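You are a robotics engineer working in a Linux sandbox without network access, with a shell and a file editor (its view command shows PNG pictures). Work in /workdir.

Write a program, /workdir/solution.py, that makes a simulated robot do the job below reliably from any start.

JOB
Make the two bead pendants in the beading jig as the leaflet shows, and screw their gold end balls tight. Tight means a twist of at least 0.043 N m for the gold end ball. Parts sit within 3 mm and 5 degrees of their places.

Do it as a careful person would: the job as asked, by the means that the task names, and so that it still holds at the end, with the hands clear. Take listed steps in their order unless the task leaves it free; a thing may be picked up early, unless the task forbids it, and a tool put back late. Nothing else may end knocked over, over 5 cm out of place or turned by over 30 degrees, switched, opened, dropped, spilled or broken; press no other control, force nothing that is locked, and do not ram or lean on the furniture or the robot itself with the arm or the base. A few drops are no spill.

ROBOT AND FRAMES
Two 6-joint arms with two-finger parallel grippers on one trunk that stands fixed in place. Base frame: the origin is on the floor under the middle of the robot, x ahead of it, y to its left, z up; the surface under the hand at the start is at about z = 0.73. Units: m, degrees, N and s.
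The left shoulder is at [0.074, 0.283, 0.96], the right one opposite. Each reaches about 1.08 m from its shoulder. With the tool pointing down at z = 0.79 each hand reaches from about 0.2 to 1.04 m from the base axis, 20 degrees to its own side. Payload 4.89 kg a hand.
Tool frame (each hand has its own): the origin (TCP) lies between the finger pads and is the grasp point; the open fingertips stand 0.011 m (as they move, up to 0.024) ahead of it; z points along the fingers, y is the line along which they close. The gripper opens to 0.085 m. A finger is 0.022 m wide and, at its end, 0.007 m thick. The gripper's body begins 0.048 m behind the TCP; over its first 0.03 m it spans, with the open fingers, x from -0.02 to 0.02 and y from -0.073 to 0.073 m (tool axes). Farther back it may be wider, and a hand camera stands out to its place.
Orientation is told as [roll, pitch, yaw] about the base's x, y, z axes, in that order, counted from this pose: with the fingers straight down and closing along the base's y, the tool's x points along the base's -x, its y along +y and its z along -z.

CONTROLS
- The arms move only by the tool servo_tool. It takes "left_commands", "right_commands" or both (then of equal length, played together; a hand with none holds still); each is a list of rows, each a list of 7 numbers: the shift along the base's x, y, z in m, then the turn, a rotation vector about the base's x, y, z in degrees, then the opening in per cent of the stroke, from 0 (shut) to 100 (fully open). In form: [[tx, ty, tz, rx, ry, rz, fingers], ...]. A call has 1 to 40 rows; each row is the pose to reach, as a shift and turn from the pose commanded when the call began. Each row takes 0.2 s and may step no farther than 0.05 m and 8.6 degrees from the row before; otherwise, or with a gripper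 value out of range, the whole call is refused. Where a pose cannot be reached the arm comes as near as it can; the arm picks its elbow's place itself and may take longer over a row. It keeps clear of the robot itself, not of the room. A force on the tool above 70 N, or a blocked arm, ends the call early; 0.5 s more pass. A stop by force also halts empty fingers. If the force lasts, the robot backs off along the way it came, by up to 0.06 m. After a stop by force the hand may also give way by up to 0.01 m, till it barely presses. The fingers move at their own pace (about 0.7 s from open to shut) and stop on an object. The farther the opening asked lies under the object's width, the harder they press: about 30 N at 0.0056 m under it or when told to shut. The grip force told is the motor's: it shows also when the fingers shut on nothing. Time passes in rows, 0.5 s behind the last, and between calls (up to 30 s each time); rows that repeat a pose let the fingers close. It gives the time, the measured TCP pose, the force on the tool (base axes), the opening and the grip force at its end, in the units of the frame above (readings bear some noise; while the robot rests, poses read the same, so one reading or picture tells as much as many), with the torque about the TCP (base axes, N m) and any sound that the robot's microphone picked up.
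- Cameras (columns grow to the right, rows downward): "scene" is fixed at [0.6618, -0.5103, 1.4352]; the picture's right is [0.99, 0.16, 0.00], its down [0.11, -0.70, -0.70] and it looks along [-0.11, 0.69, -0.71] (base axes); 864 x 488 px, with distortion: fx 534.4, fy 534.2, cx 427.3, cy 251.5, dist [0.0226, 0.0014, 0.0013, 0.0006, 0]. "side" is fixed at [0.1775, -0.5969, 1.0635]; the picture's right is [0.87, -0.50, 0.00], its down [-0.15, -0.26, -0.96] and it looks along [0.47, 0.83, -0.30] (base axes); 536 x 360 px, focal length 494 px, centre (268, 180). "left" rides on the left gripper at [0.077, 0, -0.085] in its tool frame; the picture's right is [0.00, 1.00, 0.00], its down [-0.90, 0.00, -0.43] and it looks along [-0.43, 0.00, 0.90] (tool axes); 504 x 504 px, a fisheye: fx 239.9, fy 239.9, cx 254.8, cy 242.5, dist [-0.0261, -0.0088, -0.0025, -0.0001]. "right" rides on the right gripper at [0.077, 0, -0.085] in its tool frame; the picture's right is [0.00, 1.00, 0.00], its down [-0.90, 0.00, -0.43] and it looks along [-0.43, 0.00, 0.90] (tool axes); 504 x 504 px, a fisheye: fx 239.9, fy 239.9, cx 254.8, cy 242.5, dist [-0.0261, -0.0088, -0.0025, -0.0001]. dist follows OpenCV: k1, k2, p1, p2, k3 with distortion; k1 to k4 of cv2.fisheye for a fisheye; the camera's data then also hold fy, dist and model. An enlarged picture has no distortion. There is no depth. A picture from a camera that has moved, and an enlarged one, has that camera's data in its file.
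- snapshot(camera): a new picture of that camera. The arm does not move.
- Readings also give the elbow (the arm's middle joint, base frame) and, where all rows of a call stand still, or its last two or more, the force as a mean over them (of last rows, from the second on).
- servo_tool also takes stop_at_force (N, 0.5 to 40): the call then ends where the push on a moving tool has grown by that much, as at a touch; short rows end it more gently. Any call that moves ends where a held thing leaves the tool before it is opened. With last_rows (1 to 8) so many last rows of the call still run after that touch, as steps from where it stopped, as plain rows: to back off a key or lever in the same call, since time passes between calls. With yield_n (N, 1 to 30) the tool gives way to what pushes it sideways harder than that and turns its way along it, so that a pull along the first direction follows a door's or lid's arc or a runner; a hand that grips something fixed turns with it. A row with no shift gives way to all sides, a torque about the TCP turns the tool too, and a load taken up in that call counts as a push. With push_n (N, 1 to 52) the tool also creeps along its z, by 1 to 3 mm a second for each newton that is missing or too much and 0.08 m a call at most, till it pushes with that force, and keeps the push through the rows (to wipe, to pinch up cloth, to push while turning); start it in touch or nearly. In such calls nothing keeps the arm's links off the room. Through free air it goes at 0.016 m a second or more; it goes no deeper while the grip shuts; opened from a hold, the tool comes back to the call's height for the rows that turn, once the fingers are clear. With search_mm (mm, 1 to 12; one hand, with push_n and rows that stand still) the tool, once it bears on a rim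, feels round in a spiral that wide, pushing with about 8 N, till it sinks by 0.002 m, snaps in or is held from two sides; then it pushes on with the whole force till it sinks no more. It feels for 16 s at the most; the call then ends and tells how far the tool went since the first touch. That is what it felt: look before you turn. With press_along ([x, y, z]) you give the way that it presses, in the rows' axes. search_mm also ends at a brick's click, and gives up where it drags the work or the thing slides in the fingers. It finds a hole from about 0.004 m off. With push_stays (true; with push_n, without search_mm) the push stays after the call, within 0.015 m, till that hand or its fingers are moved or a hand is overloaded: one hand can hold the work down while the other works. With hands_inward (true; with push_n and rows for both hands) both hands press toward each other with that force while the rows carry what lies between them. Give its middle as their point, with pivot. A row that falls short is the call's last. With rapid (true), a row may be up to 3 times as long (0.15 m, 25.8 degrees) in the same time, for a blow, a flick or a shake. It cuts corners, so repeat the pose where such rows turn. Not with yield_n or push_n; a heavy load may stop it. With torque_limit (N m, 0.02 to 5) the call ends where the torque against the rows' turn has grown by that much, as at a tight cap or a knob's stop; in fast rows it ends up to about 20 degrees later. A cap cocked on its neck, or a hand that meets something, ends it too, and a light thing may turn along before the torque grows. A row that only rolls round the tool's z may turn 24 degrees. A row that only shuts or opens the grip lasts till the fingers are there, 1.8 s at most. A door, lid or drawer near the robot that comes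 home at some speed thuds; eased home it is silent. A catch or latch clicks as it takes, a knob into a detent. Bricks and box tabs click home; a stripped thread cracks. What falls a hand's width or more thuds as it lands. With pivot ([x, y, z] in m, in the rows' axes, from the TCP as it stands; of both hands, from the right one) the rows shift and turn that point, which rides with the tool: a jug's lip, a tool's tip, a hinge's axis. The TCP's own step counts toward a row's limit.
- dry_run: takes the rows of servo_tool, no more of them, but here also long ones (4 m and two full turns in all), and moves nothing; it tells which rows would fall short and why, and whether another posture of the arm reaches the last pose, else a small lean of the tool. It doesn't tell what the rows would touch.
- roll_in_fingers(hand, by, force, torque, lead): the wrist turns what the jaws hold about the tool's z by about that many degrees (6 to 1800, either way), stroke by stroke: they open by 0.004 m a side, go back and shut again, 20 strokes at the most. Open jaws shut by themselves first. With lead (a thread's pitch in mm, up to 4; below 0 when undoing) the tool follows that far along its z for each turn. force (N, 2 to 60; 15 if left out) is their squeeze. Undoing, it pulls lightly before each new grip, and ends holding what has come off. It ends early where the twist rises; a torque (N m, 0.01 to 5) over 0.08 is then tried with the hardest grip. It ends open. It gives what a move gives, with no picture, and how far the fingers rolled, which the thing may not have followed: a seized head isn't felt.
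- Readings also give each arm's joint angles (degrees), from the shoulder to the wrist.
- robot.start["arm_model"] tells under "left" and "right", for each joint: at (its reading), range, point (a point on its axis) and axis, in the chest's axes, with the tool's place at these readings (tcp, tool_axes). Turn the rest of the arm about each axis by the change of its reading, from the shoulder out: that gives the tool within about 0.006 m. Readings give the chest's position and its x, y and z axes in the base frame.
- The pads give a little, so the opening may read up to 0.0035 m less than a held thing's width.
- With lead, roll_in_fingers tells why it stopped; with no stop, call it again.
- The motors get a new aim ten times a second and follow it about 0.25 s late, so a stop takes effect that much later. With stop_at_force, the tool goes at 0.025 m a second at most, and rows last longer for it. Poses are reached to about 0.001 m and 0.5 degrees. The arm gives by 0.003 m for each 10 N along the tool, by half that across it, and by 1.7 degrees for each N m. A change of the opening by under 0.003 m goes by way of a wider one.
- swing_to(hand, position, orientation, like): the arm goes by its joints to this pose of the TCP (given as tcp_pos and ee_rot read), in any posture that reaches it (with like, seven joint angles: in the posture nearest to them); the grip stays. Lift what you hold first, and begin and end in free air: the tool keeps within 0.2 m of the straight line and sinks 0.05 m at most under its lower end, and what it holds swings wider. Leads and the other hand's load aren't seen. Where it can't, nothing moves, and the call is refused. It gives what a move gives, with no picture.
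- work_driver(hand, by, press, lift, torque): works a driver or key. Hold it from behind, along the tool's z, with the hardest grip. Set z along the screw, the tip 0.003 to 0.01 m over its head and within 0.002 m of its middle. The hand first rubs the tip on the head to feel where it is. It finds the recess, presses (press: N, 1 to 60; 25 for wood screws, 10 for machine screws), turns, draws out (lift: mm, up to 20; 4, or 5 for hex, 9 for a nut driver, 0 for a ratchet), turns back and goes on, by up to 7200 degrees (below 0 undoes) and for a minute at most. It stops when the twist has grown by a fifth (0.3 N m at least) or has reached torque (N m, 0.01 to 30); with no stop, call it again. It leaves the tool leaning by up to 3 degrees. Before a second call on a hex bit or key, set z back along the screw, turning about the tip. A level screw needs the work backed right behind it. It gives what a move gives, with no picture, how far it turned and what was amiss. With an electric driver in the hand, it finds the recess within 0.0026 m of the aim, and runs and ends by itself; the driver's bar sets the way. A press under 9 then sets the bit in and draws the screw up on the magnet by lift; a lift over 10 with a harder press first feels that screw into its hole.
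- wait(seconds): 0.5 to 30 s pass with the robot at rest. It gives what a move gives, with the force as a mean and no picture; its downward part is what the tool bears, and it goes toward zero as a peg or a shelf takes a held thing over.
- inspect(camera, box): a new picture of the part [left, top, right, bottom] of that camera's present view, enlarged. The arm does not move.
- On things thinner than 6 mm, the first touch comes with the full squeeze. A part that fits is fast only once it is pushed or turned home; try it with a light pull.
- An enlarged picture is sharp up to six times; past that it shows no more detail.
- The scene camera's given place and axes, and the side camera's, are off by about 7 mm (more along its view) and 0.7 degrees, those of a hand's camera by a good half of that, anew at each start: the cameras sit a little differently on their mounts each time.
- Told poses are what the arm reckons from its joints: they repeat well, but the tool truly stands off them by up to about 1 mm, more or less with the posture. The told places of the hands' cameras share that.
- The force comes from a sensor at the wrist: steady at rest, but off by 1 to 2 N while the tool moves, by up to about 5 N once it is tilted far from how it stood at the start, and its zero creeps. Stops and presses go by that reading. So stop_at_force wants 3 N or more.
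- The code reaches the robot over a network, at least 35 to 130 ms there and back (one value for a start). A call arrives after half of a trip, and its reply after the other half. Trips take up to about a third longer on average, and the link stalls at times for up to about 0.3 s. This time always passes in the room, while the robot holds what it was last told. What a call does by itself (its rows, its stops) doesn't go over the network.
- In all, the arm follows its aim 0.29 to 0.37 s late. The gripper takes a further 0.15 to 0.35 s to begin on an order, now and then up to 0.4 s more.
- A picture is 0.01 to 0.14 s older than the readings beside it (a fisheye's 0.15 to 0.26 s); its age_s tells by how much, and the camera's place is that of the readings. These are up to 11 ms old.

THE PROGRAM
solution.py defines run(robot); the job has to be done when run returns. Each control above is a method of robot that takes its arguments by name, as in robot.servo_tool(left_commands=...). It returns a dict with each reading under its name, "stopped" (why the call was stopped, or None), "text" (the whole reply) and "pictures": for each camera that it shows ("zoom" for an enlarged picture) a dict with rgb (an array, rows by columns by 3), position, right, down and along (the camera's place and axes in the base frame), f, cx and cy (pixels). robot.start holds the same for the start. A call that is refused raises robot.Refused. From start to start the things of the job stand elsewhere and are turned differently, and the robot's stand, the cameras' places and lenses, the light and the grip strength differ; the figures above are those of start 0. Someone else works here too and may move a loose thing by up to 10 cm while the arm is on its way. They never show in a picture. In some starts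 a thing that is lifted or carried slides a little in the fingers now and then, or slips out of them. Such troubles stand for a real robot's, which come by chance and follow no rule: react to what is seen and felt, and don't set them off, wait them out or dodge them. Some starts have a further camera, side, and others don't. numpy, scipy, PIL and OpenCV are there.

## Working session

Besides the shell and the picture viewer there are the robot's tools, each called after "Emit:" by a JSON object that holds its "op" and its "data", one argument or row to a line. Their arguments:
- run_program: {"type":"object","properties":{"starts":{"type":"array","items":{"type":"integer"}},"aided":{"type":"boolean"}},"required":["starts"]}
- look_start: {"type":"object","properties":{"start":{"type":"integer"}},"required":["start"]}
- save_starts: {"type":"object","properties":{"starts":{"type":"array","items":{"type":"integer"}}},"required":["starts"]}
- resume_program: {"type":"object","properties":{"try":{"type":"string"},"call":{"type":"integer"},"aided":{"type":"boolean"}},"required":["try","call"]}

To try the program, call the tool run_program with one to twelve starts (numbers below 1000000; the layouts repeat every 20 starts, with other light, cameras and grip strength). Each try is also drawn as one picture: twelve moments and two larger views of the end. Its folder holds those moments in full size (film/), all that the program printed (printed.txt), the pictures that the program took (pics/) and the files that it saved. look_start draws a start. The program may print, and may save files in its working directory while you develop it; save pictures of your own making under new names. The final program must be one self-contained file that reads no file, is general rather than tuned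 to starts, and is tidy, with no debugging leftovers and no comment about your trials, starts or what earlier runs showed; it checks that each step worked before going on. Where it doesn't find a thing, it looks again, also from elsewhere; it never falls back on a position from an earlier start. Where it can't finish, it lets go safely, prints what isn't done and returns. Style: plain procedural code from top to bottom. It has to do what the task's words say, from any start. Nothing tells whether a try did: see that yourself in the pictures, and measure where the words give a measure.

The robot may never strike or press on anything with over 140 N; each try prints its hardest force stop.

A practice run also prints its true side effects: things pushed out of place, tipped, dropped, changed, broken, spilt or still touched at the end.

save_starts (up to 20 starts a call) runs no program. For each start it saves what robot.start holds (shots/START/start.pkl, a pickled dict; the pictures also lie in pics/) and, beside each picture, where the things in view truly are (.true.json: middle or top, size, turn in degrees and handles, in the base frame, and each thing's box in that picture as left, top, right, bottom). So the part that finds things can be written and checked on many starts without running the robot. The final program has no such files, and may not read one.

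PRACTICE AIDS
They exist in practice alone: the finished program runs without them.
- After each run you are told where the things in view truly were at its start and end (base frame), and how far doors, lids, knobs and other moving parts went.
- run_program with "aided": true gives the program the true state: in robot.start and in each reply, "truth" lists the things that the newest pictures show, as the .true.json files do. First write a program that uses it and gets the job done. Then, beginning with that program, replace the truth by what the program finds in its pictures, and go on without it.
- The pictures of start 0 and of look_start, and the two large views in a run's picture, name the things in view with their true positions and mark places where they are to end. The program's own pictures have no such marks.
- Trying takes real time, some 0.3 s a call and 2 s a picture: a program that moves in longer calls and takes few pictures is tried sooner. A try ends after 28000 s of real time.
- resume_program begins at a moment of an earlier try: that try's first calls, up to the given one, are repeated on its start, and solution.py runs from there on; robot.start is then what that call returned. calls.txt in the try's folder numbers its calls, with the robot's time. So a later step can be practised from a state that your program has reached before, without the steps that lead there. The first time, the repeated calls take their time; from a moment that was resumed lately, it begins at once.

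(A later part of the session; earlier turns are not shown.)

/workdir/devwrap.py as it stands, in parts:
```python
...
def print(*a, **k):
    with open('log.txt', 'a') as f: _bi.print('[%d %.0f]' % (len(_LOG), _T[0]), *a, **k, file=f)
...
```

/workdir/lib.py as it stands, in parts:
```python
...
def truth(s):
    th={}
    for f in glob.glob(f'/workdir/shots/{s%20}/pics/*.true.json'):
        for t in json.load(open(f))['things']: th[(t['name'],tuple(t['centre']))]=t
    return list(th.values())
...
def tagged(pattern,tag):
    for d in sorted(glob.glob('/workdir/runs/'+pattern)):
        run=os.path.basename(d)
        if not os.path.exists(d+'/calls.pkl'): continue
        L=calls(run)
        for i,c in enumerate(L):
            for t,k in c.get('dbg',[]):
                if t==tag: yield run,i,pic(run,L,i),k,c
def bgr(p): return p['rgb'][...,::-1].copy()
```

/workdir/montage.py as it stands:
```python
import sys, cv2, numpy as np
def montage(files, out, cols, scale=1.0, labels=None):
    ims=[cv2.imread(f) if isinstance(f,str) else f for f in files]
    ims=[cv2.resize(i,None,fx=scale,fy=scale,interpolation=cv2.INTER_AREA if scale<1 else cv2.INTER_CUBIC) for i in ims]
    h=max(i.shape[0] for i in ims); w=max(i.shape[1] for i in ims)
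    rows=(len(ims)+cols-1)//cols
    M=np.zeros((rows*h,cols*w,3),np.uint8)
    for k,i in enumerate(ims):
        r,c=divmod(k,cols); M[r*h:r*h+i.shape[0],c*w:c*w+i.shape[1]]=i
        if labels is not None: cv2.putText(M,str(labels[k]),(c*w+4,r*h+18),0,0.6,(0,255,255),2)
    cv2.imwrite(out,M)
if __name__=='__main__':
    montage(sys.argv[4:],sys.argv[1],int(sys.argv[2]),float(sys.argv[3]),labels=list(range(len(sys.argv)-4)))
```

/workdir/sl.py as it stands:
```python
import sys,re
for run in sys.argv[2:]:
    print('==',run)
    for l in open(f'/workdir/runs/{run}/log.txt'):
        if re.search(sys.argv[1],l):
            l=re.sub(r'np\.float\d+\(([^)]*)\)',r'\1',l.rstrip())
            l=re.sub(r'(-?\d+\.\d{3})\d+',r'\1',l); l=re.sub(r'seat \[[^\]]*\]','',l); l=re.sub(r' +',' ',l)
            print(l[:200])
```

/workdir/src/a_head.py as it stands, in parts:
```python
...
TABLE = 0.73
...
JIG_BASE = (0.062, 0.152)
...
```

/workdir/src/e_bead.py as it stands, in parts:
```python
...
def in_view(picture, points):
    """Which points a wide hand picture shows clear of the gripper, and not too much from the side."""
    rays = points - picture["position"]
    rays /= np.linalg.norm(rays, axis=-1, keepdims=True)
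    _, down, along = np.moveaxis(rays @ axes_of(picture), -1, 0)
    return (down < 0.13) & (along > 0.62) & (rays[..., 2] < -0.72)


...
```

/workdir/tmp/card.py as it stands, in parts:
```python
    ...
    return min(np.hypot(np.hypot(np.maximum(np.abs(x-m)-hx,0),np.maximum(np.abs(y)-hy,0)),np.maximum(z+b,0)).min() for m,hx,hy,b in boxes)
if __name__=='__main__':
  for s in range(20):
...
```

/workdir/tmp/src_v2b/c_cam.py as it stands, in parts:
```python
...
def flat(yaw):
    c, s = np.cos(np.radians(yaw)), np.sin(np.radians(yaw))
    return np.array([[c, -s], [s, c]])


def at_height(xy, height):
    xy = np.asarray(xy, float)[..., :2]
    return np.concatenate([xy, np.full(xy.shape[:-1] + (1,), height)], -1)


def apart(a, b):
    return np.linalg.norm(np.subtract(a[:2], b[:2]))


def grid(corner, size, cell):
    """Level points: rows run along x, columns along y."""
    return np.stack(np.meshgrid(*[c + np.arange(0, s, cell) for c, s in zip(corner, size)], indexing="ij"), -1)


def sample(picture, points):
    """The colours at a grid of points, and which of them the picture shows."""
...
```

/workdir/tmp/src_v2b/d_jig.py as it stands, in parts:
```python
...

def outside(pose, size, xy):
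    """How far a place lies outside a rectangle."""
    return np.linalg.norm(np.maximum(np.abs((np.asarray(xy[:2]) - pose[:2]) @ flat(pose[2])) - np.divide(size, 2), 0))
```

```bash
cd /workdir; cat src/i_place.py src/z_run.py tmp/z_bar.py; ls runs/027_start62 runs/027_start62/film
```

```text
# ---------------------------------------------------------------- putting in place

def carry(robot, hand, kind, seat, point, yaw, over=TRAVEL):
    """Bring the held part to the point; give its seat in the tool as seen there, or None if it has slid or gone."""
    angles = (0, 0, yaw)
    if not holds(hand, kind) or go(robot, hand, point - tool_axes(angles) @ seat, angles, over=over):
        print("LOST", kind, gap(hand), tcp(hand))  # dev
        return None
    seen = look_in_hand(robot, hand, kind, seat)
    if seen is None or any(np.abs(seen - grasped[hand])[:2] > [0.0013, 0.003]) or not holds(hand, kind):
        print("SLID", kind, seen)  # dev
        return None
    seen[0] = (seen[0] + seat[0]) / 2        # one view can't tell a slide across the fingers from one along them
    return seen


def put_down(robot, hand, seat, part):
    """Set what the hand holds back where it stood."""
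    kind = part["kind"]
    angles = (0, 0, part["yaw"] if kind == "bar" else free_yaw(hand, part))
    place = part["centre"] - tool_axes(angles) @ seat
    go(robot, hand, place + 0.06 * UP, angles, over=BAR_TRAVEL if kind == "bar" else TRAVEL)
    lower(robot, hand, place - 0.001 * UP, step=0.003)
    let_go(robot, hand, kind)
    remember(part)


def let_go(robot, hand, kind):
    grip(robot, hand, opening_for(kind))
    move(robot, hand, at_height(aim[hand][0], max(TRAVEL, aim[hand][0][2])), rest=1)


def set_bar(robot, hand, seat, side):
    """Stand the held bar in its slot, eye first; turn it bit by bit where the eye doesn't go in."""
    home = at_height(slot_of(hand, side), JIG_TOP + FLANGE)
    if carry(robot, hand, "bar", seat, home + 0.055 * UP, jig[hand][2], BAR_TRAVEL) is None:
        return False
    if lower(robot, hand, aim[hand][0] - (0.049 - EYE) * UP):
        return False
    tries = [(0, 0)] + [(0, way * turn) for turn in range(7, 92, 7) for way in (-1, 1)]
    for dx, turn in tries[:11] + [(0.0012, 0), (-0.0012, 0)] + tries[11:]:
        yaw = jig[hand][2] + turn
        now = carry(robot, hand, "bar", seat, home + (EYE + 0.006) * UP, yaw, 0)
        if now is None:
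            return False
        place = home - tool_axes((0, 0, yaw)) @ (now + [dx, 0, 0])
        move(robot, hand, place + (EYE + 0.003) * UP)
        lower(robot, hand, place - 0.003 * UP, step=0.002)
        print("  bar stop", turn, (tcp(hand) - place) * 1000, reading[hand + "_contact_force"])  # dev
        if tcp(hand)[2] < place[2] + 0.004:
            let_go(robot, hand, "bar")
            return True
        move(robot, hand, place + (EYE + 0.006) * UP)
    return False


def over_rod(robot, hand, kind, seat, side, nudge=(0, 0)):
    """Hold the bead just above the rod's tip: the TCP's place at which its underside is level with the tip."""
    tip = at_height(slot_of(hand, side), ROD_TOP + BEADS[kind][1] / 2)
    now = carry(robot, hand, kind, seat, tip + 0.010 * UP, jig[hand][2])
    if now is None:
        return None
    place = tip - tool_axes((0, 0, jig[hand][2])) @ (now + [*nudge, 0])
    move(robot, hand, place + 0.004 * UP)
    return place


def home_of(hand, side, kind):
    """Where the next part of that pendant belongs: a bead's middle, or the upper face of a bar's flange."""
    if kind == "gold":
        return at_height(slot_of(hand, side), ROD_TOP + 0.002)
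    below = sum(BEADS[k][1] for k in pendant.get(side, [])[1:])
    return at_height(slot_of(hand, side), JIG_TOP + FLANGE + (0 if kind == "bar" else below + BEADS[kind][1] / 2))


def thread_bead(robot, hand, seat, side, kind):
    """Slide the held bead down the rod; tell whether it came to rest on the ones before."""
    fall = ROD_TOP + BEADS[kind][1] / 2 - home_of(hand, side, kind)[2]
    for nudge in [(0, 0), (0, 0), (0.0015, 0), (-0.0015, 0), (0, 0.0015), (0, -0.0015)]:
        place = over_rod(robot, hand, kind, seat, side, nudge)
        if place is None:
            return False
        rest = place - fall * UP
        if lower(robot, hand, place - min(0.008, fall - 0.002) * UP, step=0.002):
            print("MISSED", (tcp(hand) - place) * 1000, reading[hand + "_contact_force"])  # dev
            continue
        if not lower(robot, hand, rest + 0.002 * UP, force=8):
            lower(robot, hand, rest - 0.003 * UP, 0.0015, 4)
        print("  bead stop", (tcp(hand) - rest) * 1000, reading[hand + "_contact_force"], gap(hand))  # dev
        rested = holds(hand, kind) and abs(tcp(hand)[2] - rest[2]) < 0.003
        let_go(robot, hand, kind)
        return rested
    return False


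def twist(robot, hand):
    """The torque against tightening that the wrist feels at rest."""
    return np.mean([note(robot.wait(seconds=0.5))[hand + "_torque"][2] for _ in range(4)])


def wind(robot, hand, axis, seat, by, sink=0.0, step=22, **options):
    """Turn the grip about the upright axis through that place, sinking on the way."""
    start, yaw = aim[hand][0][2], aim[hand][1][2]
    poses = []
    for share in np.linspace(0, 1, int(abs(by) / step) + 2)[1:]:
        angles = (0, 0, yaw + share * by)
        poses.append((at_height(axis - (tool_axes(angles) @ seat)[:2], start - share * sink), angles, aim[hand][2]))
    return play(robot, hand, poses, **options)


def tighten(robot, hand, axis, seat, zero):
    """Turn on in small steps, feeling the twist after each; tell whether the ball got tight."""
    for step in range(40):
        wind(robot, hand, axis, seat, -3)
        felt = twist(robot, hand) - zero
        print("    more", round(felt, 3), reading[hand + "_ee_rot"], reading[hand + "_contact_force"])  # dev
        if felt >= TIGHT:
            return True
        if step >= 14 and felt < 0.025:
            break
    return False


def screw_ball(robot, hand, seat, side):
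    """Screw the held ball on, stroke by stroke; tell whether it got tight."""
    swing = 310
    axis = slot_of(hand, side)
    place = over_rod(robot, hand, "gold", seat, side)
    if place is None or not lower(robot, hand, place - 0.005 * UP, step=0.001, force=4) or not holds(hand, "gold"):
        print("NO TOUCH")  # dev
        return False
    wrist = reading[hand + "_joint angles"][-1] * (1 if hand == "left" else -1)
    first = aim[hand][1][2] - wrist + swing / 2      # the strokes lie in the middle of the wrist's range
    seat = at_height(axis - place[:2], 0) @ tool_axes(aim[hand][1])
    print("  ball touch", (tcp(hand) - place) * 1000, reading[hand + "_contact_force"], first, seat * 1000)  # dev
    turns, seated, tight, zero = 0.0, False, False, 0.0
    for _ in range(24):
        began = aim[hand][1][2]
        if seated:
            seated, tight = False, tighten(robot, hand, axis, seat, zero)
        else:                    # a stop in the first turns is the sensor's noise, not the ball's seat
            by = first - swing - began
            seated = wind(robot, hand, axis, seat, by, -LEAD * by / 360, 10, torque_limit=0.05) and turns > 4
        turns += (began - aim[hand][1][2]) / 360
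        print("  stroke", round(turns, 2), reading[hand + "_torque"], tcp(hand), reading[hand + "_contact_force"], gap(hand))  # dev
        if tight or turns > 12:
            break
        grip(robot, hand, opening_for("gold") - 0.004)
        seat = seat * [0, 1, 0]
        wind(robot, hand, axis, seat, first - aim[hand][1][2])
        zero = twist(robot, hand) if seated else 0.0
        grip(robot, hand, 0)
        if not holds(hand, "gold"):
            print("BALL GONE")  # dev
            break
    let_go(robot, hand, "gold")
    return tight


def in_place(robot, hand, side, kind, felt):
    """Look whether the part sits on its pendant; a faint match will do where the hand felt it go home."""
    home = home_of(hand, side, kind)
    if not felt:
        go(robot, hand, at_height(home, TRAVEL), (0, 0, jig[hand][2]), opening_for(kind))
    view = look_at(robot, hand, home, 0.03)
    score, centre = match_part(view, kind, home, 0.002)
    dbg("placed", kind=kind, home=home); print("  in place", kind, felt, score, (centre - home) * 1000)  # dev
    return score > (0.25 if felt else 0.36) and apart(centre, home) < (0.004 if felt else 0.002)


def add_part(robot, side, kind):
    """Fetch a part and put it in its place; begin anew if it slides in the fingers or gets away."""
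    for attempt in range(8):
        hand, part = stand_over(robot, kind)
        held = pick_up(robot, hand, part)
        if held is None:
            if attempt:
                astray.add(kind)
            look_again(robot, kind, part["centre"])
            continue
        seat, part = held
        try:
            if kind == "bar":
                felt = set_bar(robot, hand, seat, side)
            elif kind == "gold":
                felt = screw_ball(robot, hand, seat, side)
            else:
                felt = thread_bead(robot, hand, seat, side, kind)
        except robot.Refused:
            felt = False
        where = tcp(hand)
        if not felt:
            astray.add(kind)
        if holds(hand, kind):
            put_down(robot, hand, seat, part)
        elif not in_place(robot, hand, side, kind, felt):
            look_around(robot, where, 2 * (kind == "bar"))
            if kind == "bar":
                reset_bar(robot, where, part["centre"])
            print("TRUTH", [(t["name"], t["centre"], t["tilt"]) for t in robot.truth if kind in t["name"]])  # dev
        elif kind == "gold" and not felt:
            raise RuntimeError("the gold end ball would not get tight")
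        else:
            pendant.setdefault(side, []).append(kind)
            return
    raise RuntimeError("the %s could not be put in place" % called(kind))


# ---------------------------------------------------------------- the job

def run(robot):
    note(robot.start)
    for memory in (jig, block, loose, astray, pendant):
        memory.clear()
    for hand in HANDS:
        aim[hand] = [tcp(hand), np.array(reading[hand + "_ee_rot"], float), gap(hand)]
        picture, axes = robot.start["pictures"][hand], tool_axes(reading[hand + "_ee_rot"])
        lens[hand] = dict(picture, position=in_tool(hand, picture["position"]),
                          **{k: picture[k] @ axes for k in ("right", "down", "along")})
        mount[hand] = np.zeros(6)
    steps = list(STEPS)
    try:
        for hand in HANDS:
            calibrate(robot, take_turn(robot, hand))
            if not jig:
                raise RuntimeError("the beading jig was not found")
        search(robot, [kind for _, kind in steps], least=4)
        while steps:
            print("STEP", steps[0])  # dev
            add_part(robot, *steps[0])
            steps.pop(0)
        print("Both pendants are made and their end balls are tight.")
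    except (RuntimeError, robot.Refused) as trouble:
        print("Stopped: %s. Not done: %s." % (trouble, ", ".join("%s (%s)" % (called(k), s) for s, k in steps)))
    for hand in HANDS:
        park(robot, hand)


_carry, _plan = carry, {}
def carry(robot, hand, kind, seat, point, yaw, over=TRAVEL):
    key, rng = _plan["step"], _plan["rng"]
    if key not in _plan:
        _plan[key] = 1
        move(robot, hand, at_height(aim[hand][0], over))
        a, b = aim[hand][0], at_height(point - tool_axes((0, 0, yaw)) @ seat, over)
        n = max(4, int(np.ceil(apart(a, b) / 0.04)))
        k0 = int(rng.integers(1, n))
        play(robot, hand, [(a + (b - a) * k / n, aim[hand][1], 0 if k < k0 else opening_for(kind)) for k in range(1, min(n, k0 + 3) + 1)])
        grip(robot, hand, 0)
        print("DROPPED", kind, k0, n, tcp(hand))
    return _carry(robot, hand, kind, seat, point, yaw, over)


def run(robot):
    note(robot.start)
    _plan["rng"] = np.random.default_rng(int(tcp("left")[0] * 1e4 + robot.start["pictures"]["left"]["rgb"].sum()))
    for hand in HANDS:
        aim[hand] = [tcp(hand), np.array(reading[hand + "_ee_rot"], float), gap(hand)]
        picture, axes = robot.start["pictures"][hand], tool_axes(reading[hand + "_ee_rot"])
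        lens[hand] = dict(picture, position=in_tool(hand, picture["position"]),
                          **{k: picture[k] @ axes for k in ("right", "down", "along")})
        mount[hand] = np.zeros(6)
    calibrate(robot, take_turn(robot, "left"))
    search(robot, ["bar", "bar"], least=4)
    for n, (side, kind) in enumerate(STEPS[:2]):
        _plan["step"] = n
        try:
            print("STEP", kind)
            add_part(robot, side, kind)
        except RuntimeError as e:
            print("Stopped", e)
            break
runs/027_start62:
calls.pkl
calls.txt
film
film.png
log.txt
pics
printed.txt
solution.py

runs/027_start62/film:
00_0s.png
01_19s.png
02_40s.png
03_54s.png
04_77s.png
05_96s.png
06_115s.png
07_134s.png
08_159s.png
09_177s.png
10_207s.png
11_236s.png
```

```bash
cd /workdir; cat lib.py | head -60; python3 - <<'E'
from lib import *
for r in ('027_start62','027_start55'):
    T=tagged(r,'lyingsurvey')
    print(len(T))
E
grep -n -A12 'DROPPED bar 4' runs/027_start62/log.txt | cut -c1-250 | head -40
```

```text
import glob,json,pickle,os
for _f in sorted(glob.glob('/workdir/src/[a-y]_*.py')): exec(compile(open(_f).read(),_f,'exec'))
np.set_printoptions(precision=4,suppress=True,linewidth=170)
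from montage import montage
def truth(s):
    th={}
    for f in glob.glob(f'/workdir/shots/{s%20}/pics/*.true.json'):
        for t in json.load(open(f))['things']: th[(t['name'],tuple(t['centre']))]=t
    return list(th.values())
def calls(run):
    return pickle.load(open(f'/workdir/runs/{run}/calls.pkl','rb'))
def pic(run,L,i,fix=True):
    c=L[i]; name=list(c['cams'])[0]
    files=sorted([f for f in glob.glob(f'/workdir/runs/{run}/pics/*.png') if not os.path.basename(f).startswith('000_')],key=lambda f:int(os.path.basename(f).split('_')[0]))
    k=sum(len(x['cams']) for x in L[:i])
    assert files[k].endswith(name+'.png'),(files[k],name)
    p=dict(c['cams'][name],rgb=cv2.imread(files[k])[...,::-1].copy())
    h=c['kw']['camera']
    if not (fix and h in HANDS): return p
    reading.update(c['reading'])
    if 'lens' in c: p['position']=in_room(h,c['lens'][h])
    return corrected(p,c['mount'][h])
def tagged(pattern,tag):
    for d in sorted(glob.glob('/workdir/runs/'+pattern)):
        run=os.path.basename(d)
        if not os.path.exists(d+'/calls.pkl'): continue
        L=calls(run)
        for i,c in enumerate(L):
            for t,k in c.get('dbg',[]):
                if t==tag: yield run,i,pic(run,L,i),k,c
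def bgr(p): return p['rgb'][...,::-1].copy()
21:[59 56] DROPPED bar 4 5 [0.7384 0.1321 0.9601]
22-[59 56] LOST bar 0.0 [0.7384 0.1321 0.9601]
23-[61 57]   in place bar False 0.11384876072406769 [-1.4872  0.4096  0.    ]
24-[73 65]   lying (0.5, None) [([0.717, 0.244, 0.735], 95), ([0.783, 0.255, 0.783], 0)] None
25-[73 65] TRUTH [('pendant bar', [0.717, 0.244, 0.735], 95), ('teal barrel bead', [0.72, 0.38, 0.737], 0), ('teal barrel bead', [0.633, 0.347, 0.737], 0), ('pendant bar', [0.783, 0.255, 0.783], 0), ('blue barrel bead', [0.752, -0.021, 0.739], 0), ('
26-[75 78] name_bar [0.7827 0.2546] 0.8941704034805298 [0.7831 0.255  0.756 ] 0.9565532 [0.7799 0.2788 7.5   ]
27-[79 83]   in hand bar 0.9 [-0.4527  0.4    -0.003 ] seat [ 0.3075 -0.     57.5026] gap 0.0036 TRUE pendan [ 0.5 -0.3 30.5] tilt 0 yaw -82.0
28-[82 88]   in hand bar 0.61 [-0.6801  0.3997 -0.0007] seat [ 0.3075 -0.     57.5026] gap 0.0036 TRUE pendan [ 0.1 -0.1 30.2] tilt 0 yaw -90.0
29-[85 91]   in hand bar 0.48 [-0.6802  0.3996 -0.0007] seat [ 0.3075 -0.     57.5026] gap 0.0036 TRUE pendan [ 0.1 -0.2 30.6] tilt 0 yaw -90.0
30-[87 96]    * left [0.7383, 0.1323, 0.8201] 0.0036 [-0.3, 0.3, 0.6] stopped in row 11 (left hand): the force on the tool changed by as much as was asked; the commanded pose now l
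31-[87 96]   bar stop 0 [-0.1206  0.2475 -0.4019] [-0.3, 0.3, 0.6]
32-[90 99]   in place bar True 0.5037474632263184 [-0.2095  0.4011  0.    ]
33-[90 99] STEP barTraceback (most recent call last):
  File "<stdin>", line 4, in <module>
TypeError: object of type 'generator' has no len()
```

```bash
cd /workdir; python3 - <<'E'
from lib import *
ims=[]
for r in ('027_start62','027_start55'):
    T=list(tagged(r,'lyingsurvey'))
    print(len(T))
    for run,i,p,k,c in T[:3]:
        ims.append(bgr(p))
cv2.imwrite('tmp/v.png',np.vstack([np.hstack(ims[:3]),np.hstack(ims[3:6])]))
E
```

```text
3
3
```

View /workdir/tmp/v.png

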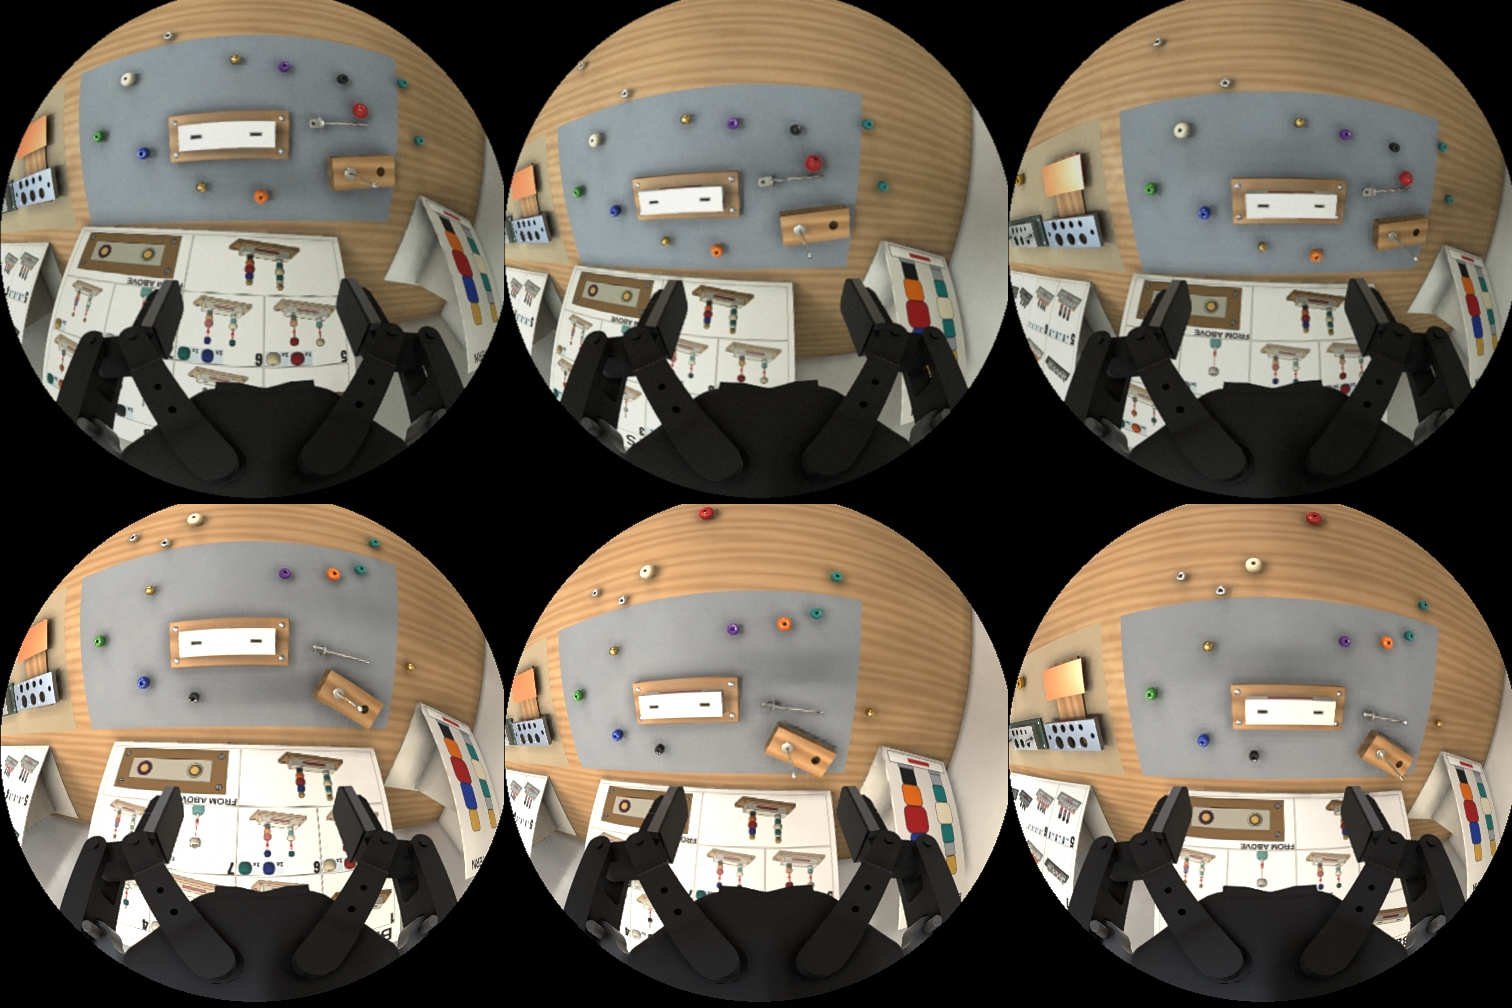

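```bash
cd /workdir; cat ev19.py; grep -l 'lying' runs/*/log.txt; python3 sl.py 'DROPPED|lying|LAY|RAISE|  tip|Stopped|Traceback' 027_start60
```

```text
from lib import *
import time
from multiprocessing import Pool
cv2.setNumThreads(1)
def work(a):
    run,i,p,T=a; t0=time.time()
    s,x,y,yaw=spot_fallen_bar(p,p['position'],0.25)
    mid=np.array([x,y])+0.027*flat(yaw)@[1,0]
    return '%s %d score %.2f at %.3f %.3f yaw %d'%(run,i,s,x,y,yaw)+' '+str([(t['tilt'],np.round(1000*(np.array(t['centre'][:2])-mid)@flat(yaw)).tolist(),bool(in_view(p,np.array(t['centre'])))) for t in T if t['tilt']>10])+' %.0fs'%(time.time()-t0)
jobs=[(run,i,p,[t for t in c['reply']['truth'] if t['name']=='pendant bar']) for run,i,p,k,c in tagged('025_*','barsurvey')]
jobs+=[(run,i,p,[]) for run,i,p,k,c in tagged('026_*','survey') if p['position'][2]>1.0 and i<75][::5]
with Pool() as P:
    for l in P.map(work,jobs): print(l)
runs/027_start55/log.txt
runs/027_start60/log.txt
runs/027_start62/log.txt
== 027_start60
[58 57] DROPPED bar 1 4 [0.638 0.131 0.96 ]
[77 69] lying (0.646, (array([0.585, 0.246 ]), -66)) [([0.568, 0.293, 0.783], 0), ([0.594, 0.222, 0.754], 64)] [0.596 0.221]
[77 69] LAY [0.604 0.202 0.736 ] -66 [ 0.398 -0.004 0.737 ] 0 0.012
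[81 91] tip [ 0.252 -0.043 0.5 ] [-0.1, 0.1, -66.1] 0.016
[85 107] tip [ 0.387 -0.335 -0.6 ] [0.2, 0.0, -0.1] 0.015
[93 116] lying (0.967, (array([ 0.396, -0.006]), -180)) [([0.568, 0.293, 0.783], 0), ([0.369, -0.005, 0.735], 95)] [ 0.369 -0.006]
[93 116] LAY [ 0.374 -0.006 0.736 ] -180 [0.398 0.075 0.737 ] -60 0.075
[97 138] tip [ 0.587 -0.335 0.2 ] [0.0, 0.2, 0.1] 0.016
[101 154] tip [ 0.287 -0.235 0. ] [0.1, -0.2, 119.9] 0.003
[109 166] lying (0.947, (array([0.389, 0.095]), -63)) [([0.568, 0.293, 0.783], 0), ([0.401, 0.072, 0.736], 95)] [0.401 0.071]
[109 166] RAISE [0.399 0.076 0.736 ] -63 (0, -40, 10) 0.041 0.006
[113 188] tip [0.321 0.241 0.392] [-0.3, 55.0, -63.1] 0.016
[117 204] tip [0.413 0.375 6.642] [-0.1, -40.1, 10.0] 0.003
[193 296] DROPPED bar 3 7 [0.628 0.092 0.959]
[207 308] lying (0.968, (array([0.554 , 0.187]), -168)) [([0.524, 0.182, 0.735], 95), ([0.638, 0.132, 0.79], 0)] [0.527 0.181]
[207 308] LAY [0.507 0.177 0.736 ] -168 [0.398 0.075 0.737 ] -60 0.013
[211 329] tip [ 0.247 -0.440 0.2 ] [-0.2, 0.1, 11.6] 0.015
[215 346] tip [ 0.587 -0.135 0.4 ] [0.2, 0.4, 119.7] 0.003
[223 357] lying (0.998, (array([0.374, 0.117]), -60)) [([0.389, 0.092, 0.735], 95), ([0.638, 0.132, 0.79], 0)] [0.387 0.093]
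[223 357] RAISE [0.385 0.098 0.736 ] -60 (0, -40, 30) 0.027 0.005
[227 379] tip [ 0.317 -0.144 0.092] [-0.1, 54.9, -60.1] 0.016
[231 395] tip [ 0.448 -0.012 4.342] [0.0, -40.0, 30.0] 0.003
```

```bash
cd /workdir; cat > ev20.py <<'E'
from lib import *
import itertools
def cases():
    out=[]
    for pat,tag in (('025_*','barsurvey'),('027_*','lyingsurvey')):
        for run,i,p,k,c in tagged(pat,tag):
            T=[t for t in c['reply']['truth'] if t['name']=='pendant bar' and t['tilt']>30]
            out.append((run,i,p,T,k))
    return out
if __name__=='__main__':
    ims=[]
    for run,i,p,T,k in cases():
        for t in T:
            c=np.array(t['centre'])
            if not in_view(p,c): continue
            pts=at_height(grid(c[:2]-0.06,(0.12,0.12),0.0006),TABLE+0.006)
            im=sample(p,pts)[0].astype(np.uint8)[...,::-1].copy()
            cv2.putText(im,'%s %d'%(run[-2:],i),(2,12),0,0.4,(0,0,255))
            ims.append(im[:200,:200])
            print(run,i,{a:b for a,b in t.items() if a in('centre','tilt','turn','yaw')})
    while len(ims)%8: ims.append(0*ims[0])
    cv2.imwrite('tmp/v.png',np.vstack([np.hstack(ims[j:j+8]) for j in range(0,min(len(ims),48),8)]))
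E
python3 ev20.py | head -50
```

```text
025_start55 57 {'centre': [0.823, 0.145, 0.735], 'yaw': -113.0, 'tilt': 95}
025_start60 37 {'centre': [0.533, 0.186, 0.736], 'yaw': -65.0, 'tilt': 95}
025_start60 56 {'centre': [0.494, 0.253, 0.735], 'yaw': 65.0, 'tilt': 95}
025_start60 56 {'centre': [0.533, 0.186, 0.736], 'yaw': -65.0, 'tilt': 95}
025_start61 50 {'centre': [0.638, 0.268, 0.736], 'yaw': -159.0, 'tilt': 95}
025_start62 38 {'centre': [0.77, 0.181, 0.735], 'yaw': -158.0, 'tilt': 95}
025_start62 57 {'centre': [0.662, 0.126, 0.735], 'yaw': 56.0, 'tilt': 95}
025_start62 57 {'centre': [0.77, 0.181, 0.735], 'yaw': -158.0, 'tilt': 95}
025_start63 38 {'centre': [0.618, 0.175, 0.761], 'yaw': -59.0, 'tilt': 88}
025_start63 57 {'centre': [0.672, 0.123, 0.753], 'yaw': -60.0, 'tilt': 120}
025_start63 57 {'centre': [0.618, 0.175, 0.761], 'yaw': -59.0, 'tilt': 88}
027_start55 70 {'centre': [0.751, 0.248, 0.736], 'yaw': 163.0, 'tilt': 95}
027_start55 72 {'centre': [0.751, 0.248, 0.736], 'yaw': 163.0, 'tilt': 95}
027_start55 74 {'centre': [0.751, 0.248, 0.736], 'yaw': 163.0, 'tilt': 95}
027_start60 72 {'centre': [0.594, 0.222, 0.754], 'yaw': -64.0, 'tilt': 64}
027_start60 74 {'centre': [0.594, 0.222, 0.754], 'yaw': -64.0, 'tilt': 64}
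027_start60 76 {'centre': [0.594, 0.222, 0.754], 'yaw': -64.0, 'tilt': 64}
027_start60 88 {'centre': [0.369, -0.005, 0.735], 'yaw': -116.0, 'tilt': 95}
027_start60 90 {'centre': [0.369, -0.005, 0.735], 'yaw': -116.0, 'tilt': 95}
027_start60 92 {'centre': [0.369, -0.005, 0.735], 'yaw': -116.0, 'tilt': 95}
027_start60 104 {'centre': [0.401, 0.072, 0.736], 'yaw': 20.0, 'tilt': 95}
027_start60 106 {'centre': [0.401, 0.072, 0.736], 'yaw': 20.0, 'tilt': 95}
027_start60 108 {'centre': [0.401, 0.072, 0.736], 'yaw': 20.0, 'tilt': 95}
027_start60 202 {'centre': [0.524, 0.182, 0.735], 'yaw': -81.0, 'tilt': 95}
027_start60 204 {'centre': [0.524, 0.182, 0.735], 'yaw': -81.0, 'tilt': 95}
027_start60 206 {'centre': [0.524, 0.182, 0.735], 'yaw': -81.0, 'tilt': 95}
027_start60 218 {'centre': [0.389, 0.092, 0.735], 'yaw': 30.0, 'tilt': 95}
027_start60 220 {'centre': [0.389, 0.092, 0.735], 'yaw': 30.0, 'tilt': 95}
027_start60 222 {'centre': [0.389, 0.092, 0.735], 'yaw': 30.0, 'tilt': 95}
027_start62 68 {'centre': [0.717, 0.244, 0.735], 'yaw': -175.0, 'tilt': 95}
027_start62 70 {'centre': [0.717, 0.244, 0.735], 'yaw': -175.0, 'tilt': 95}
027_start62 72 {'centre': [0.717, 0.244, 0.735], 'yaw': -175.0, 'tilt': 95}
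```

View /workdir/tmp/v.png

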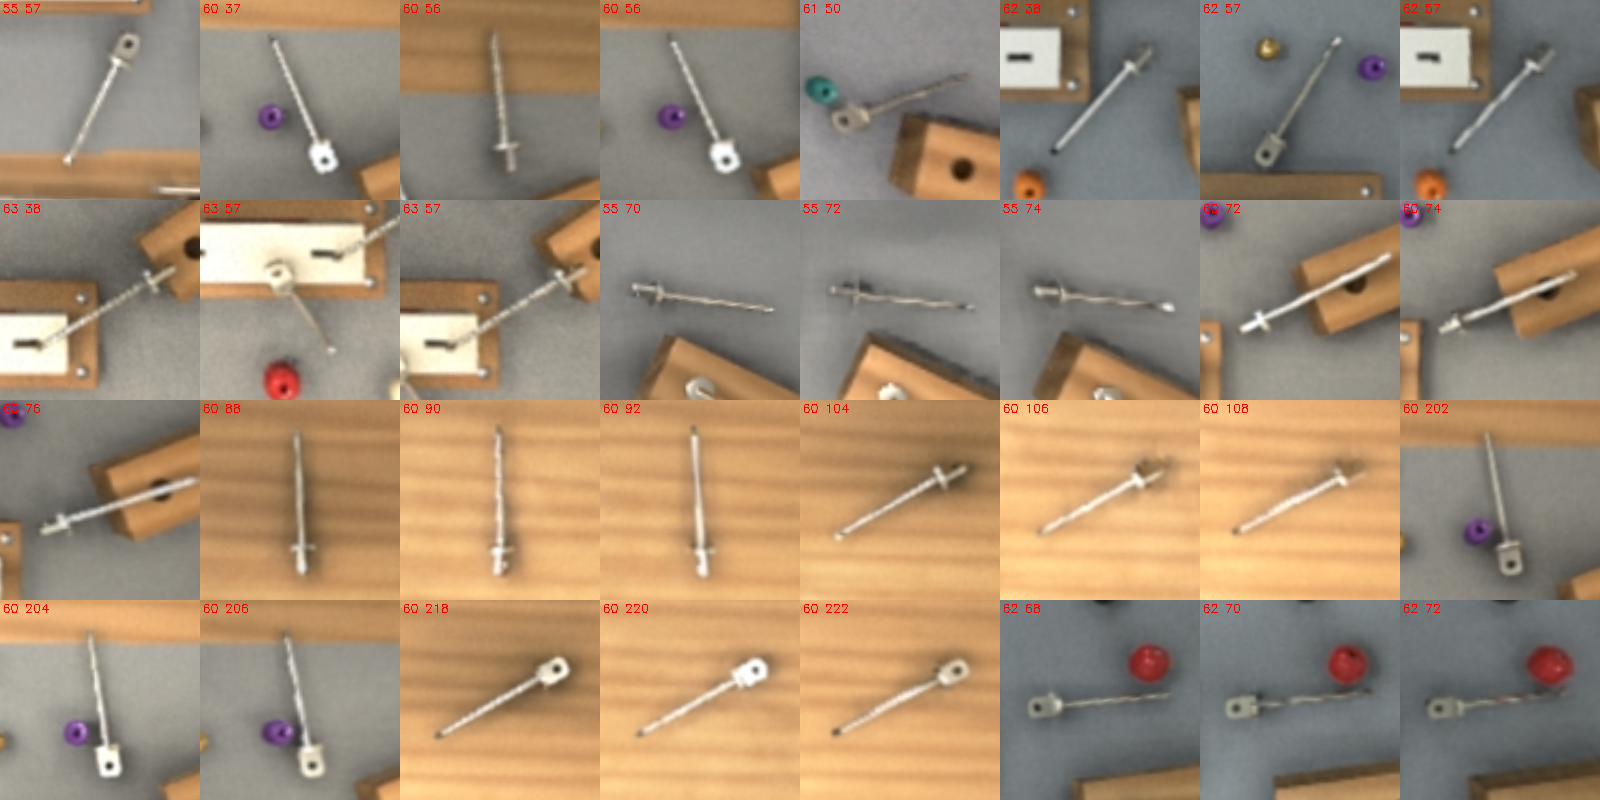

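```bash
cd /workdir; cat > ev21.py <<'E'
from lib import *
from ev20 import cases
from multiprocessing import Pool
cv2.setNumThreads(1)
def thin_marks(picture, points):
    blue = np.uint8(sample(picture, points)[0][..., 2])
    return np.tanh(np.abs(np.log((blue + 15.0) / (cv2.medianBlur(blue, 25) + 15.0))) / 0.15) * in_view(picture, points)

def lying_bar_scores(marks):
    def mean(along, length, across, width):
        return np.roll(cv2.blur(marks, (width, length)), (-along, -across), (0, 1))
    def line(along, length, width, beside):
        return mean(along, length, 0, width) - np.maximum(mean(along, length, -beside, 3), mean(along, length, beside, 3))
    rod = np.min([line(along, 21, 3, 9) for along in (16, 36, 58)], axis=0)
    head = line(-5, 13, 11, 14)
    return (2 * rod + head - mean(88, 13, 0, 3) - mean(-28, 9, 0, 3)) / 3

def find(pictures, place):
    square = grid((-0.25, -0.25), (0.5, 0.5), 0.001)
    marks = np.float32(np.median([thin_marks(p, at_height(square + place[:2], TABLE + 0.005)) for p in pictures], axis=0))
    res=[]
    for yaw in range(-180, 180, 3):
        turned = square @ flat(yaw).T
        rows, columns = np.float32(np.moveaxis(turned + 0.25, -1, 0) / 0.001)
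        scores = lying_bar_scores(cv2.remap(marks, columns, rows, cv2.INTER_LINEAR))
        scores *= np.linalg.norm(square, axis=2) < 0.2
        i = np.unravel_index(scores.argmax(), scores.shape)
        res.append((float(scores[i]), *(turned[i]+place[:2]), yaw))
    return sorted(res,reverse=True)
def work(a):
    name,ps,place,T=a
    res=find(ps,place)
    s,x,y,yaw=res[0]
    mid=np.array([x,y])+0.027*flat(yaw)@[1,0]
    flip=max([r[0] for r in res if abs((r[3]-yaw+180)%360-180)>150 ],default=0)
    other=max([r[0] for r in res if apart(r[1:3],mid)>0.07],default=0)
    return '%s score %.2f flip %.2f other %.2f at %.3f %.3f yaw %d'%(name,s,flip,other,x,y,yaw)+' '+str([(t['tilt'],np.round(1000*(np.array(t['centre'][:2])-mid)@flat(yaw)).tolist()) for t in T])
if __name__=='__main__':
    C=cases()
    jobs=[('%s %d'%(run,i),[p],p['position'],T) for run,i,p,T,k in C if run<'027' and T]
    D=[c for c in C if c[0]>'027']
    jobs+=[('%s %d x3'%(D[j][0],D[j][1]),[d[2] for d in D[j:j+3]],D[j][4]['place'],D[j][3]) for j in range(0,len(D),3)]
    jobs+=[('%s %d'%(run,i),[p],p['position'],[]) for run,i,p,k,c in tagged('026_*','survey') if p['position'][2]>1.0 and i<75][::3]
    with Pool() as P:
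        for l in P.map(work,jobs): print(l)
E
time python3 ev21.py
```

```text
025_start55 38 score 0.54 flip 0.53 other 0.53 at 0.764 0.040 yaw 84 [(95, [166.0, -93.0])]
025_start55 57 score 0.58 flip 0.53 other 0.31 at 0.765 0.153 yaw -84 [(95, [-84.0, 119.0]), (95, [-13.0, 57.0])]
025_start60 37 score 0.53 flip 0.50 other 0.50 at 0.665 0.038 yaw 84 [(95, [106.0, 146.0])]
025_start60 56 score 0.62 flip 0.55 other 0.37 at 0.664 0.153 yaw -84 [(95, [-144.0, -159.0]), (95, [-74.0, -127.0])]
025_start61 50 score 0.66 flip 0.61 other 0.61 at 0.754 0.083 yaw 81 [(95, [138.0, 144.0])]
025_start62 38 score 0.56 flip 0.51 other 0.47 at 0.764 0.074 yaw 84 [(95, [80.0, 6.0])]
025_start62 57 score 0.56 flip 0.53 other 0.48 at 0.856 0.022 yaw 84 [(95, [56.0, 204.0]), (95, [122.0, 102.0])]
025_start63 38 score 0.43 flip 0.41 other 0.36 at 0.664 0.073 yaw 84 [(88, [70.0, 57.0])]
025_start63 57 score 0.39 flip 0.31 other 0.35 at 0.572 0.213 yaw 126 [(120, [-158.0, -28.0]), (88, [-85.0, -15.0])]
027_start55 70 x3 score 0.43 flip 0.41 other 0.41 at 0.747 0.226 yaw 81 [(95, [-5.0, -1.0])]
027_start60 72 x3 score 0.40 flip 0.35 other 0.28 at 0.665 0.068 yaw 84 [(64, [119.0, 86.0])]
027_start60 88 x3 score 0.41 flip 0.19 other 0.17 at 0.394 -0.004 yaw -177 [(95, [-2.0, -1.0])]
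027_start60 104 x3 score 0.42 flip 0.19 other 0.18 at 0.389 0.094 yaw -63 [(95, [-2.0, 1.0])]
027_start60 202 x3 score 0.33 flip 0.30 other 0.26 at 0.666 0.129 yaw -84 [(95, [-95.0, -135.0])]
027_start60 218 x3 score 0.38 flip 0.29 other 0.18 at 0.372 0.124 yaw -63 [(95, [9.0, 0.0])]
027_start62 68 x3 score 0.79 flip 0.71 other 0.39 at 0.861 -0.007 yaw 87 [(95, [216.0, 157.0])]
026_start64 28 score 0.58 flip 0.55 other 0.41 at 0.665 0.295 yaw -102 []
026_start64 57 score 0.41 flip 0.19 other 0.20 at 0.606 0.162 yaw -93 []
026_start65 54 score 0.29 flip 0.26 other 0.26 at 0.625 0.137 yaw 84 []
026_start66 42 score 0.51 flip 0.42 other 0.49 at 0.777 -0.107 yaw 90 []
026_start67 28 score 0.39 flip 0.39 other 0.36 at 0.666 0.072 yaw 90 []
026_start67 60 score 0.59 flip 0.50 other 0.36 at 0.626 0.268 yaw 126 []
026_start75 54 score 0.50 flip 0.32 other 0.29 at 0.708 0.037 yaw 93 []
026_start76 42 score 0.57 flip 0.47 other 0.41 at 0.664 0.093 yaw 84 []
026_start77 28 score 0.60 flip 0.57 other 0.29 at 0.709 0.296 yaw -90 []
026_start77 58 score 0.38 flip 0.25 other 0.28 at 0.611 0.262 yaw -96 []
026_start78 54 score 0.54 flip 0.36 other 0.26 at 0.708 0.034 yaw 93 []
026_start79 42 score 0.50 flip 0.44 other 0.27 at 0.764 0.093 yaw 84 []
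026_start80 28 score 0.60 flip 0.53 other 0.43 at 0.591 0.304 yaw -69 []
026_start80 59 score 0.30 flip 0.26 other 0.24 at 0.543 0.173 yaw -84 []
026_start81 54 score 0.55 flip 0.31 other 0.31 at 0.608 0.034 yaw 93 []
026_start94 42 score 0.53 flip 0.44 other 0.35 at 0.770 0.095 yaw 96 []
real	0m23.071s
user	0m40.553s
sys	0m0.564s
```

```bash
cd /workdir; cat > ev21.py <<'E'
from lib import *
from ev20 import cases
from multiprocessing import Pool
import sys
cv2.setNumThreads(1)
def lying_bar_scores(picture, points):
    def at(values, along, across=0):
        return np.roll(values, (-along, -across), (0, 1))
    def stands_out(values, *others):
        return np.tanh(np.maximum(values - np.max(others, axis=0), 0) / 0.1)
    white = np.log(sample(picture, points)[0][..., 2] + 15)
    fine = cv2.blur(white, (1, 5))
    sides = [at(cv2.blur(white,(3,5)), 0, side) for side in (-6, 6)]
    stand = np.maximum(fine - np.maximum(*sides), 0) + np.maximum(np.minimum(*sides) - fine, 0)
    rough = cv2.dilate(fine, np.ones((1, 5))) - cv2.erode(fine, np.ones((1, 5)))
    line = cv2.blur(np.tanh((rough - np.abs(sides[0] - sides[1]) - at(rough, 0, 7) / 2 - at(rough, 0, -7) / 2) / 0.15), (2, 20))
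    rod = np.min([at(line, along) for along in (16, 36, 58)], axis=0)
    busy = np.tanh(np.hypot(*np.gradient(white)) / 0.05)
    head = at(cv2.blur(busy, (13, 17)), -6)
    clear = np.maximum(at(cv2.blur(busy, (13, 13)), 88), 0)
    return (2 * rod + head - clear) / 3 * in_view(picture, points)

def find(pictures, place, J):
    square = grid((-0.25, -0.25), (0.5, 0.5), 0.001)
    res=[]
    for yaw in range(-180, 180, 3):
        points = at_height(square @ flat(yaw).T + place[:2], TABLE + 0.006)
        scores = np.median([lying_bar_scores(p, points) for p in pictures], axis=0)
        scores *= np.linalg.norm(square, axis=2) < 0.17
        i = np.unravel_index(scores.argmax(), scores.shape)
        res.append((float(scores[i]), *points[i][:2], yaw))
    return sorted(res,reverse=True)
def work(a):
    name,ps,place,T=a
    res=find(ps,place,None)
    s,x,y,yaw=res[0]
    mid=np.array([x,y])+0.027*flat(yaw)@[1,0]
    flip=max([r[0] for r in res if abs((r[3]-yaw+180)%360-180)>150 ],default=0)
    other=max([r[0] for r in res if apart(r[1:3],mid)>0.07],default=0)
    return '%s score %.2f flip %.2f other %.2f at %.3f %.3f yaw %d'%(name,s,flip,other,x,y,yaw)+' '+str([(t['tilt'],np.round(1000*(np.array(t['centre'][:2])-mid)@flat(yaw)).tolist()) for t in T])
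if __name__=='__main__':
    C=cases()
    jobs=[('%s %d'%(run,i),[p],p['position']-[0.03,0,0],T) for run,i,p,T,k in C if run<'027' and T]
    D=[c for c in C if c[0]>'027']
    jobs+=[('%s %d x3'%(D[j][0],D[j][1]),[d[2] for d in D[j:j+3]],D[j][4]['place'],D[j][3]) for j in range(0,len(D),3)]
    jobs+=[('%s %d'%(run,i),[p],p['position']-[0.03,0,0],[]) for run,i,p,k,c in tagged('026_*','survey') if p['position'][2]>1.0 and i<75][::6]
    with Pool() as P:
        for l in P.map(work,jobs): print(l)
E
time python3 ev21.py
```

```text
025_start55 38 score 0.43 flip 0.28 other 0.26 at 0.709 0.089 yaw -93 [(95, [-169.0, 161.0])]
025_start55 57 score 0.26 flip 0.22 other 0.25 at 0.652 -0.016 yaw -96 [(95, [-288.0, 199.0]), (95, [-205.0, 154.0])]
025_start60 37 score 0.80 flip 0.63 other 0.25 at 0.560 0.199 yaw -156 [(95, [3.0, 1.0])]
025_start60 56 score 0.83 flip 0.62 other 0.23 at 0.560 0.195 yaw -156 [(95, [10.0, -80.0]), (95, [1.0, -3.0])]
025_start61 50 score 0.63 flip 0.54 other 0.22 at 0.605 0.083 yaw -90 [(95, [-212.0, 33.0])]
025_start62 38 score 0.66 flip 0.60 other 0.49 at 0.799 0.152 yaw 138 [(95, [14.0, -2.0])]
025_start62 57 score 0.66 flip 0.32 other 0.23 at 0.682 0.113 yaw 147 [(95, [-4.0, 0.0]), (95, [-64.0, -105.0])]
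025_start63 38 score 0.60 flip 0.45 other 0.43 at 0.604 0.095 yaw -90 [(88, [-107.0, 14.0])]
025_start63 57 score 0.62 flip 0.44 other 0.38 at 0.604 0.083 yaw -90 [(120, [-67.0, 68.0]), (88, [-119.0, 14.0])]
027_start55 70 x3 score 0.73 flip 0.59 other 0.25 at 0.747 0.229 yaw 81 [(95, [-8.0, -1.0])]
027_start60 72 x3 score 0.69 flip 0.69 other 0.69 at 0.605 0.089 yaw -90 [(64, [-160.0, -11.0])]
027_start60 88 x3 score 0.86 flip 0.65 other 0.22 at 0.399 -0.003 yaw -177 [(95, [3.0, 0.0])]
027_start60 104 x3 score 0.80 flip 0.55 other 0.19 at 0.388 0.098 yaw -60 [(95, [2.0, -2.0])]
027_start60 202 x3 score 0.69 flip 0.45 other 0.41 at 0.553 0.182 yaw -174 [(95, [1.0, -3.0])]
027_start60 218 x3 score 0.79 flip 0.52 other 0.21 at 0.376 0.117 yaw -63 [(95, [1.0, 0.0])]
027_start62 68 x3 score 0.65 flip 0.53 other 0.24 at 0.708 0.091 yaw -93 [(95, [-181.0, 1.0])]
026_start64 28 score 0.57 flip 0.48 other 0.53 at 0.673 0.176 yaw -177 []
026_start65 54 score 0.26 flip 0.17 other 0.14 at 0.506 0.132 yaw -66 []
026_start67 28 score 0.61 flip 0.59 other 0.28 at 0.602 0.174 yaw 0 []
026_start75 54 score 0.26 flip 0.15 other 0.24 at 0.658 -0.009 yaw -3 []
026_start77 28 score 0.58 flip 0.54 other 0.56 at 0.603 0.273 yaw 0 []
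026_start78 54 score 0.26 flip 0.16 other 0.23 at 0.649 0.018 yaw -30 []
026_start80 28 score 0.47 flip 0.38 other 0.36 at 0.590 0.309 yaw -69 []
026_start81 54 score 0.24 flip 0.18 other 0.23 at 0.522 0.016 yaw -15 []
real	1m13.888s
user	2m1.964s
sys	0m13.188s
```

```bash
cd /workdir; python3 - <<'E'
import re
s=open('ev21.py').read()
a=s.index('def lying_bar_scores'); b=s.index('def find(')
s=s[:a]+'''def outside(pose, size, xy):
    beyond = np.abs((np.asarray(xy)[..., :2] - pose[:2]) @ flat(pose[2])) - np.divide(size, 2)
    return np.linalg.norm(np.maximum(beyond, 0), axis=-1)

def lying_bar_scores(picture, points):
    def at(values, along, across=0):
        return np.roll(values, (-along, -across), (0, 1))

    def thin_lines(white, length):       # along the rows: uneven there, even and alike on both sides
        fine = cv2.blur(white, (1, 5))
        rough = cv2.morphologyEx(fine, cv2.MORPH_GRADIENT, np.ones((1, 5)))
        beside = np.abs(at(fine, 0, 6) - at(fine, 0, -6)) + (at(rough, 0, 7) + at(rough, 0, -7)) / 2
        return cv2.blur(np.tanh((rough - beside) / 0.15), (3, length))

    white = np.log(sample(picture, points)[0][..., 2] + 15)
    line = thin_lines(white, 20)
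    busy = cv2.blur(np.tanh(np.hypot(*np.gradient(white)) / 0.05), (13, 15))
    rod = np.min([at(line, along) for along in (16, 36, 62)], axis=0)
    return (2 * rod + at(busy, -7) - (at(busy, 86) + at(busy, -31)) / 2) / 3 * in_view(picture, points)

'''+s[b:]
s=s.replace("scores *= np.linalg.norm(square, axis=2) < 0.17","scores *= (np.linalg.norm(square, axis=2) < 0.17) & (outside(J, JIG_BASE, points[..., :2] + flat(yaw) @ [0.035, 0]) > 0.005)")
s=s.replace("res=find(ps,place,None)","j=[t for t in truth(int(name.split()[0].split('start')[1])) if 'jig' in t['name']][0]; res=find(ps,place,np.r_[j['centre'][:2],0.])")
open('ev21.py','w').write(s)
E
time python3 ev21.py
```

```text
multiprocessing.pool.RemoteTraceback: 
"""
Traceback (most recent call last):
  File "/workdir/ev21.py", line 38, in work
    j=[t for t in truth(int(name.split()[0].split('start')[1])) if 'jig' in t['name']][0]; res=find(ps,place,np.r_[j['centre'][:2],0.])
      ~~~~~~~~~~~~~~~~~~~~~~~~~~~~~~~~~~~~~~~~~~~~~~~~~~~~~~~~~~~~~~~~~~~~~~~~~~~~~~~~^^^
IndexError: list index out of range
"""

The above exception was the direct cause of the following exception:

Traceback (most recent call last):
  File "/workdir/ev21.py", line 51, in <module>
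    for l in P.map(work,jobs): print(l)
             ~~~~~^^^^^^^^^^^
IndexError: list index out of range

real	0m3.643s
user	0m2.738s
sys	0m0.201s
```

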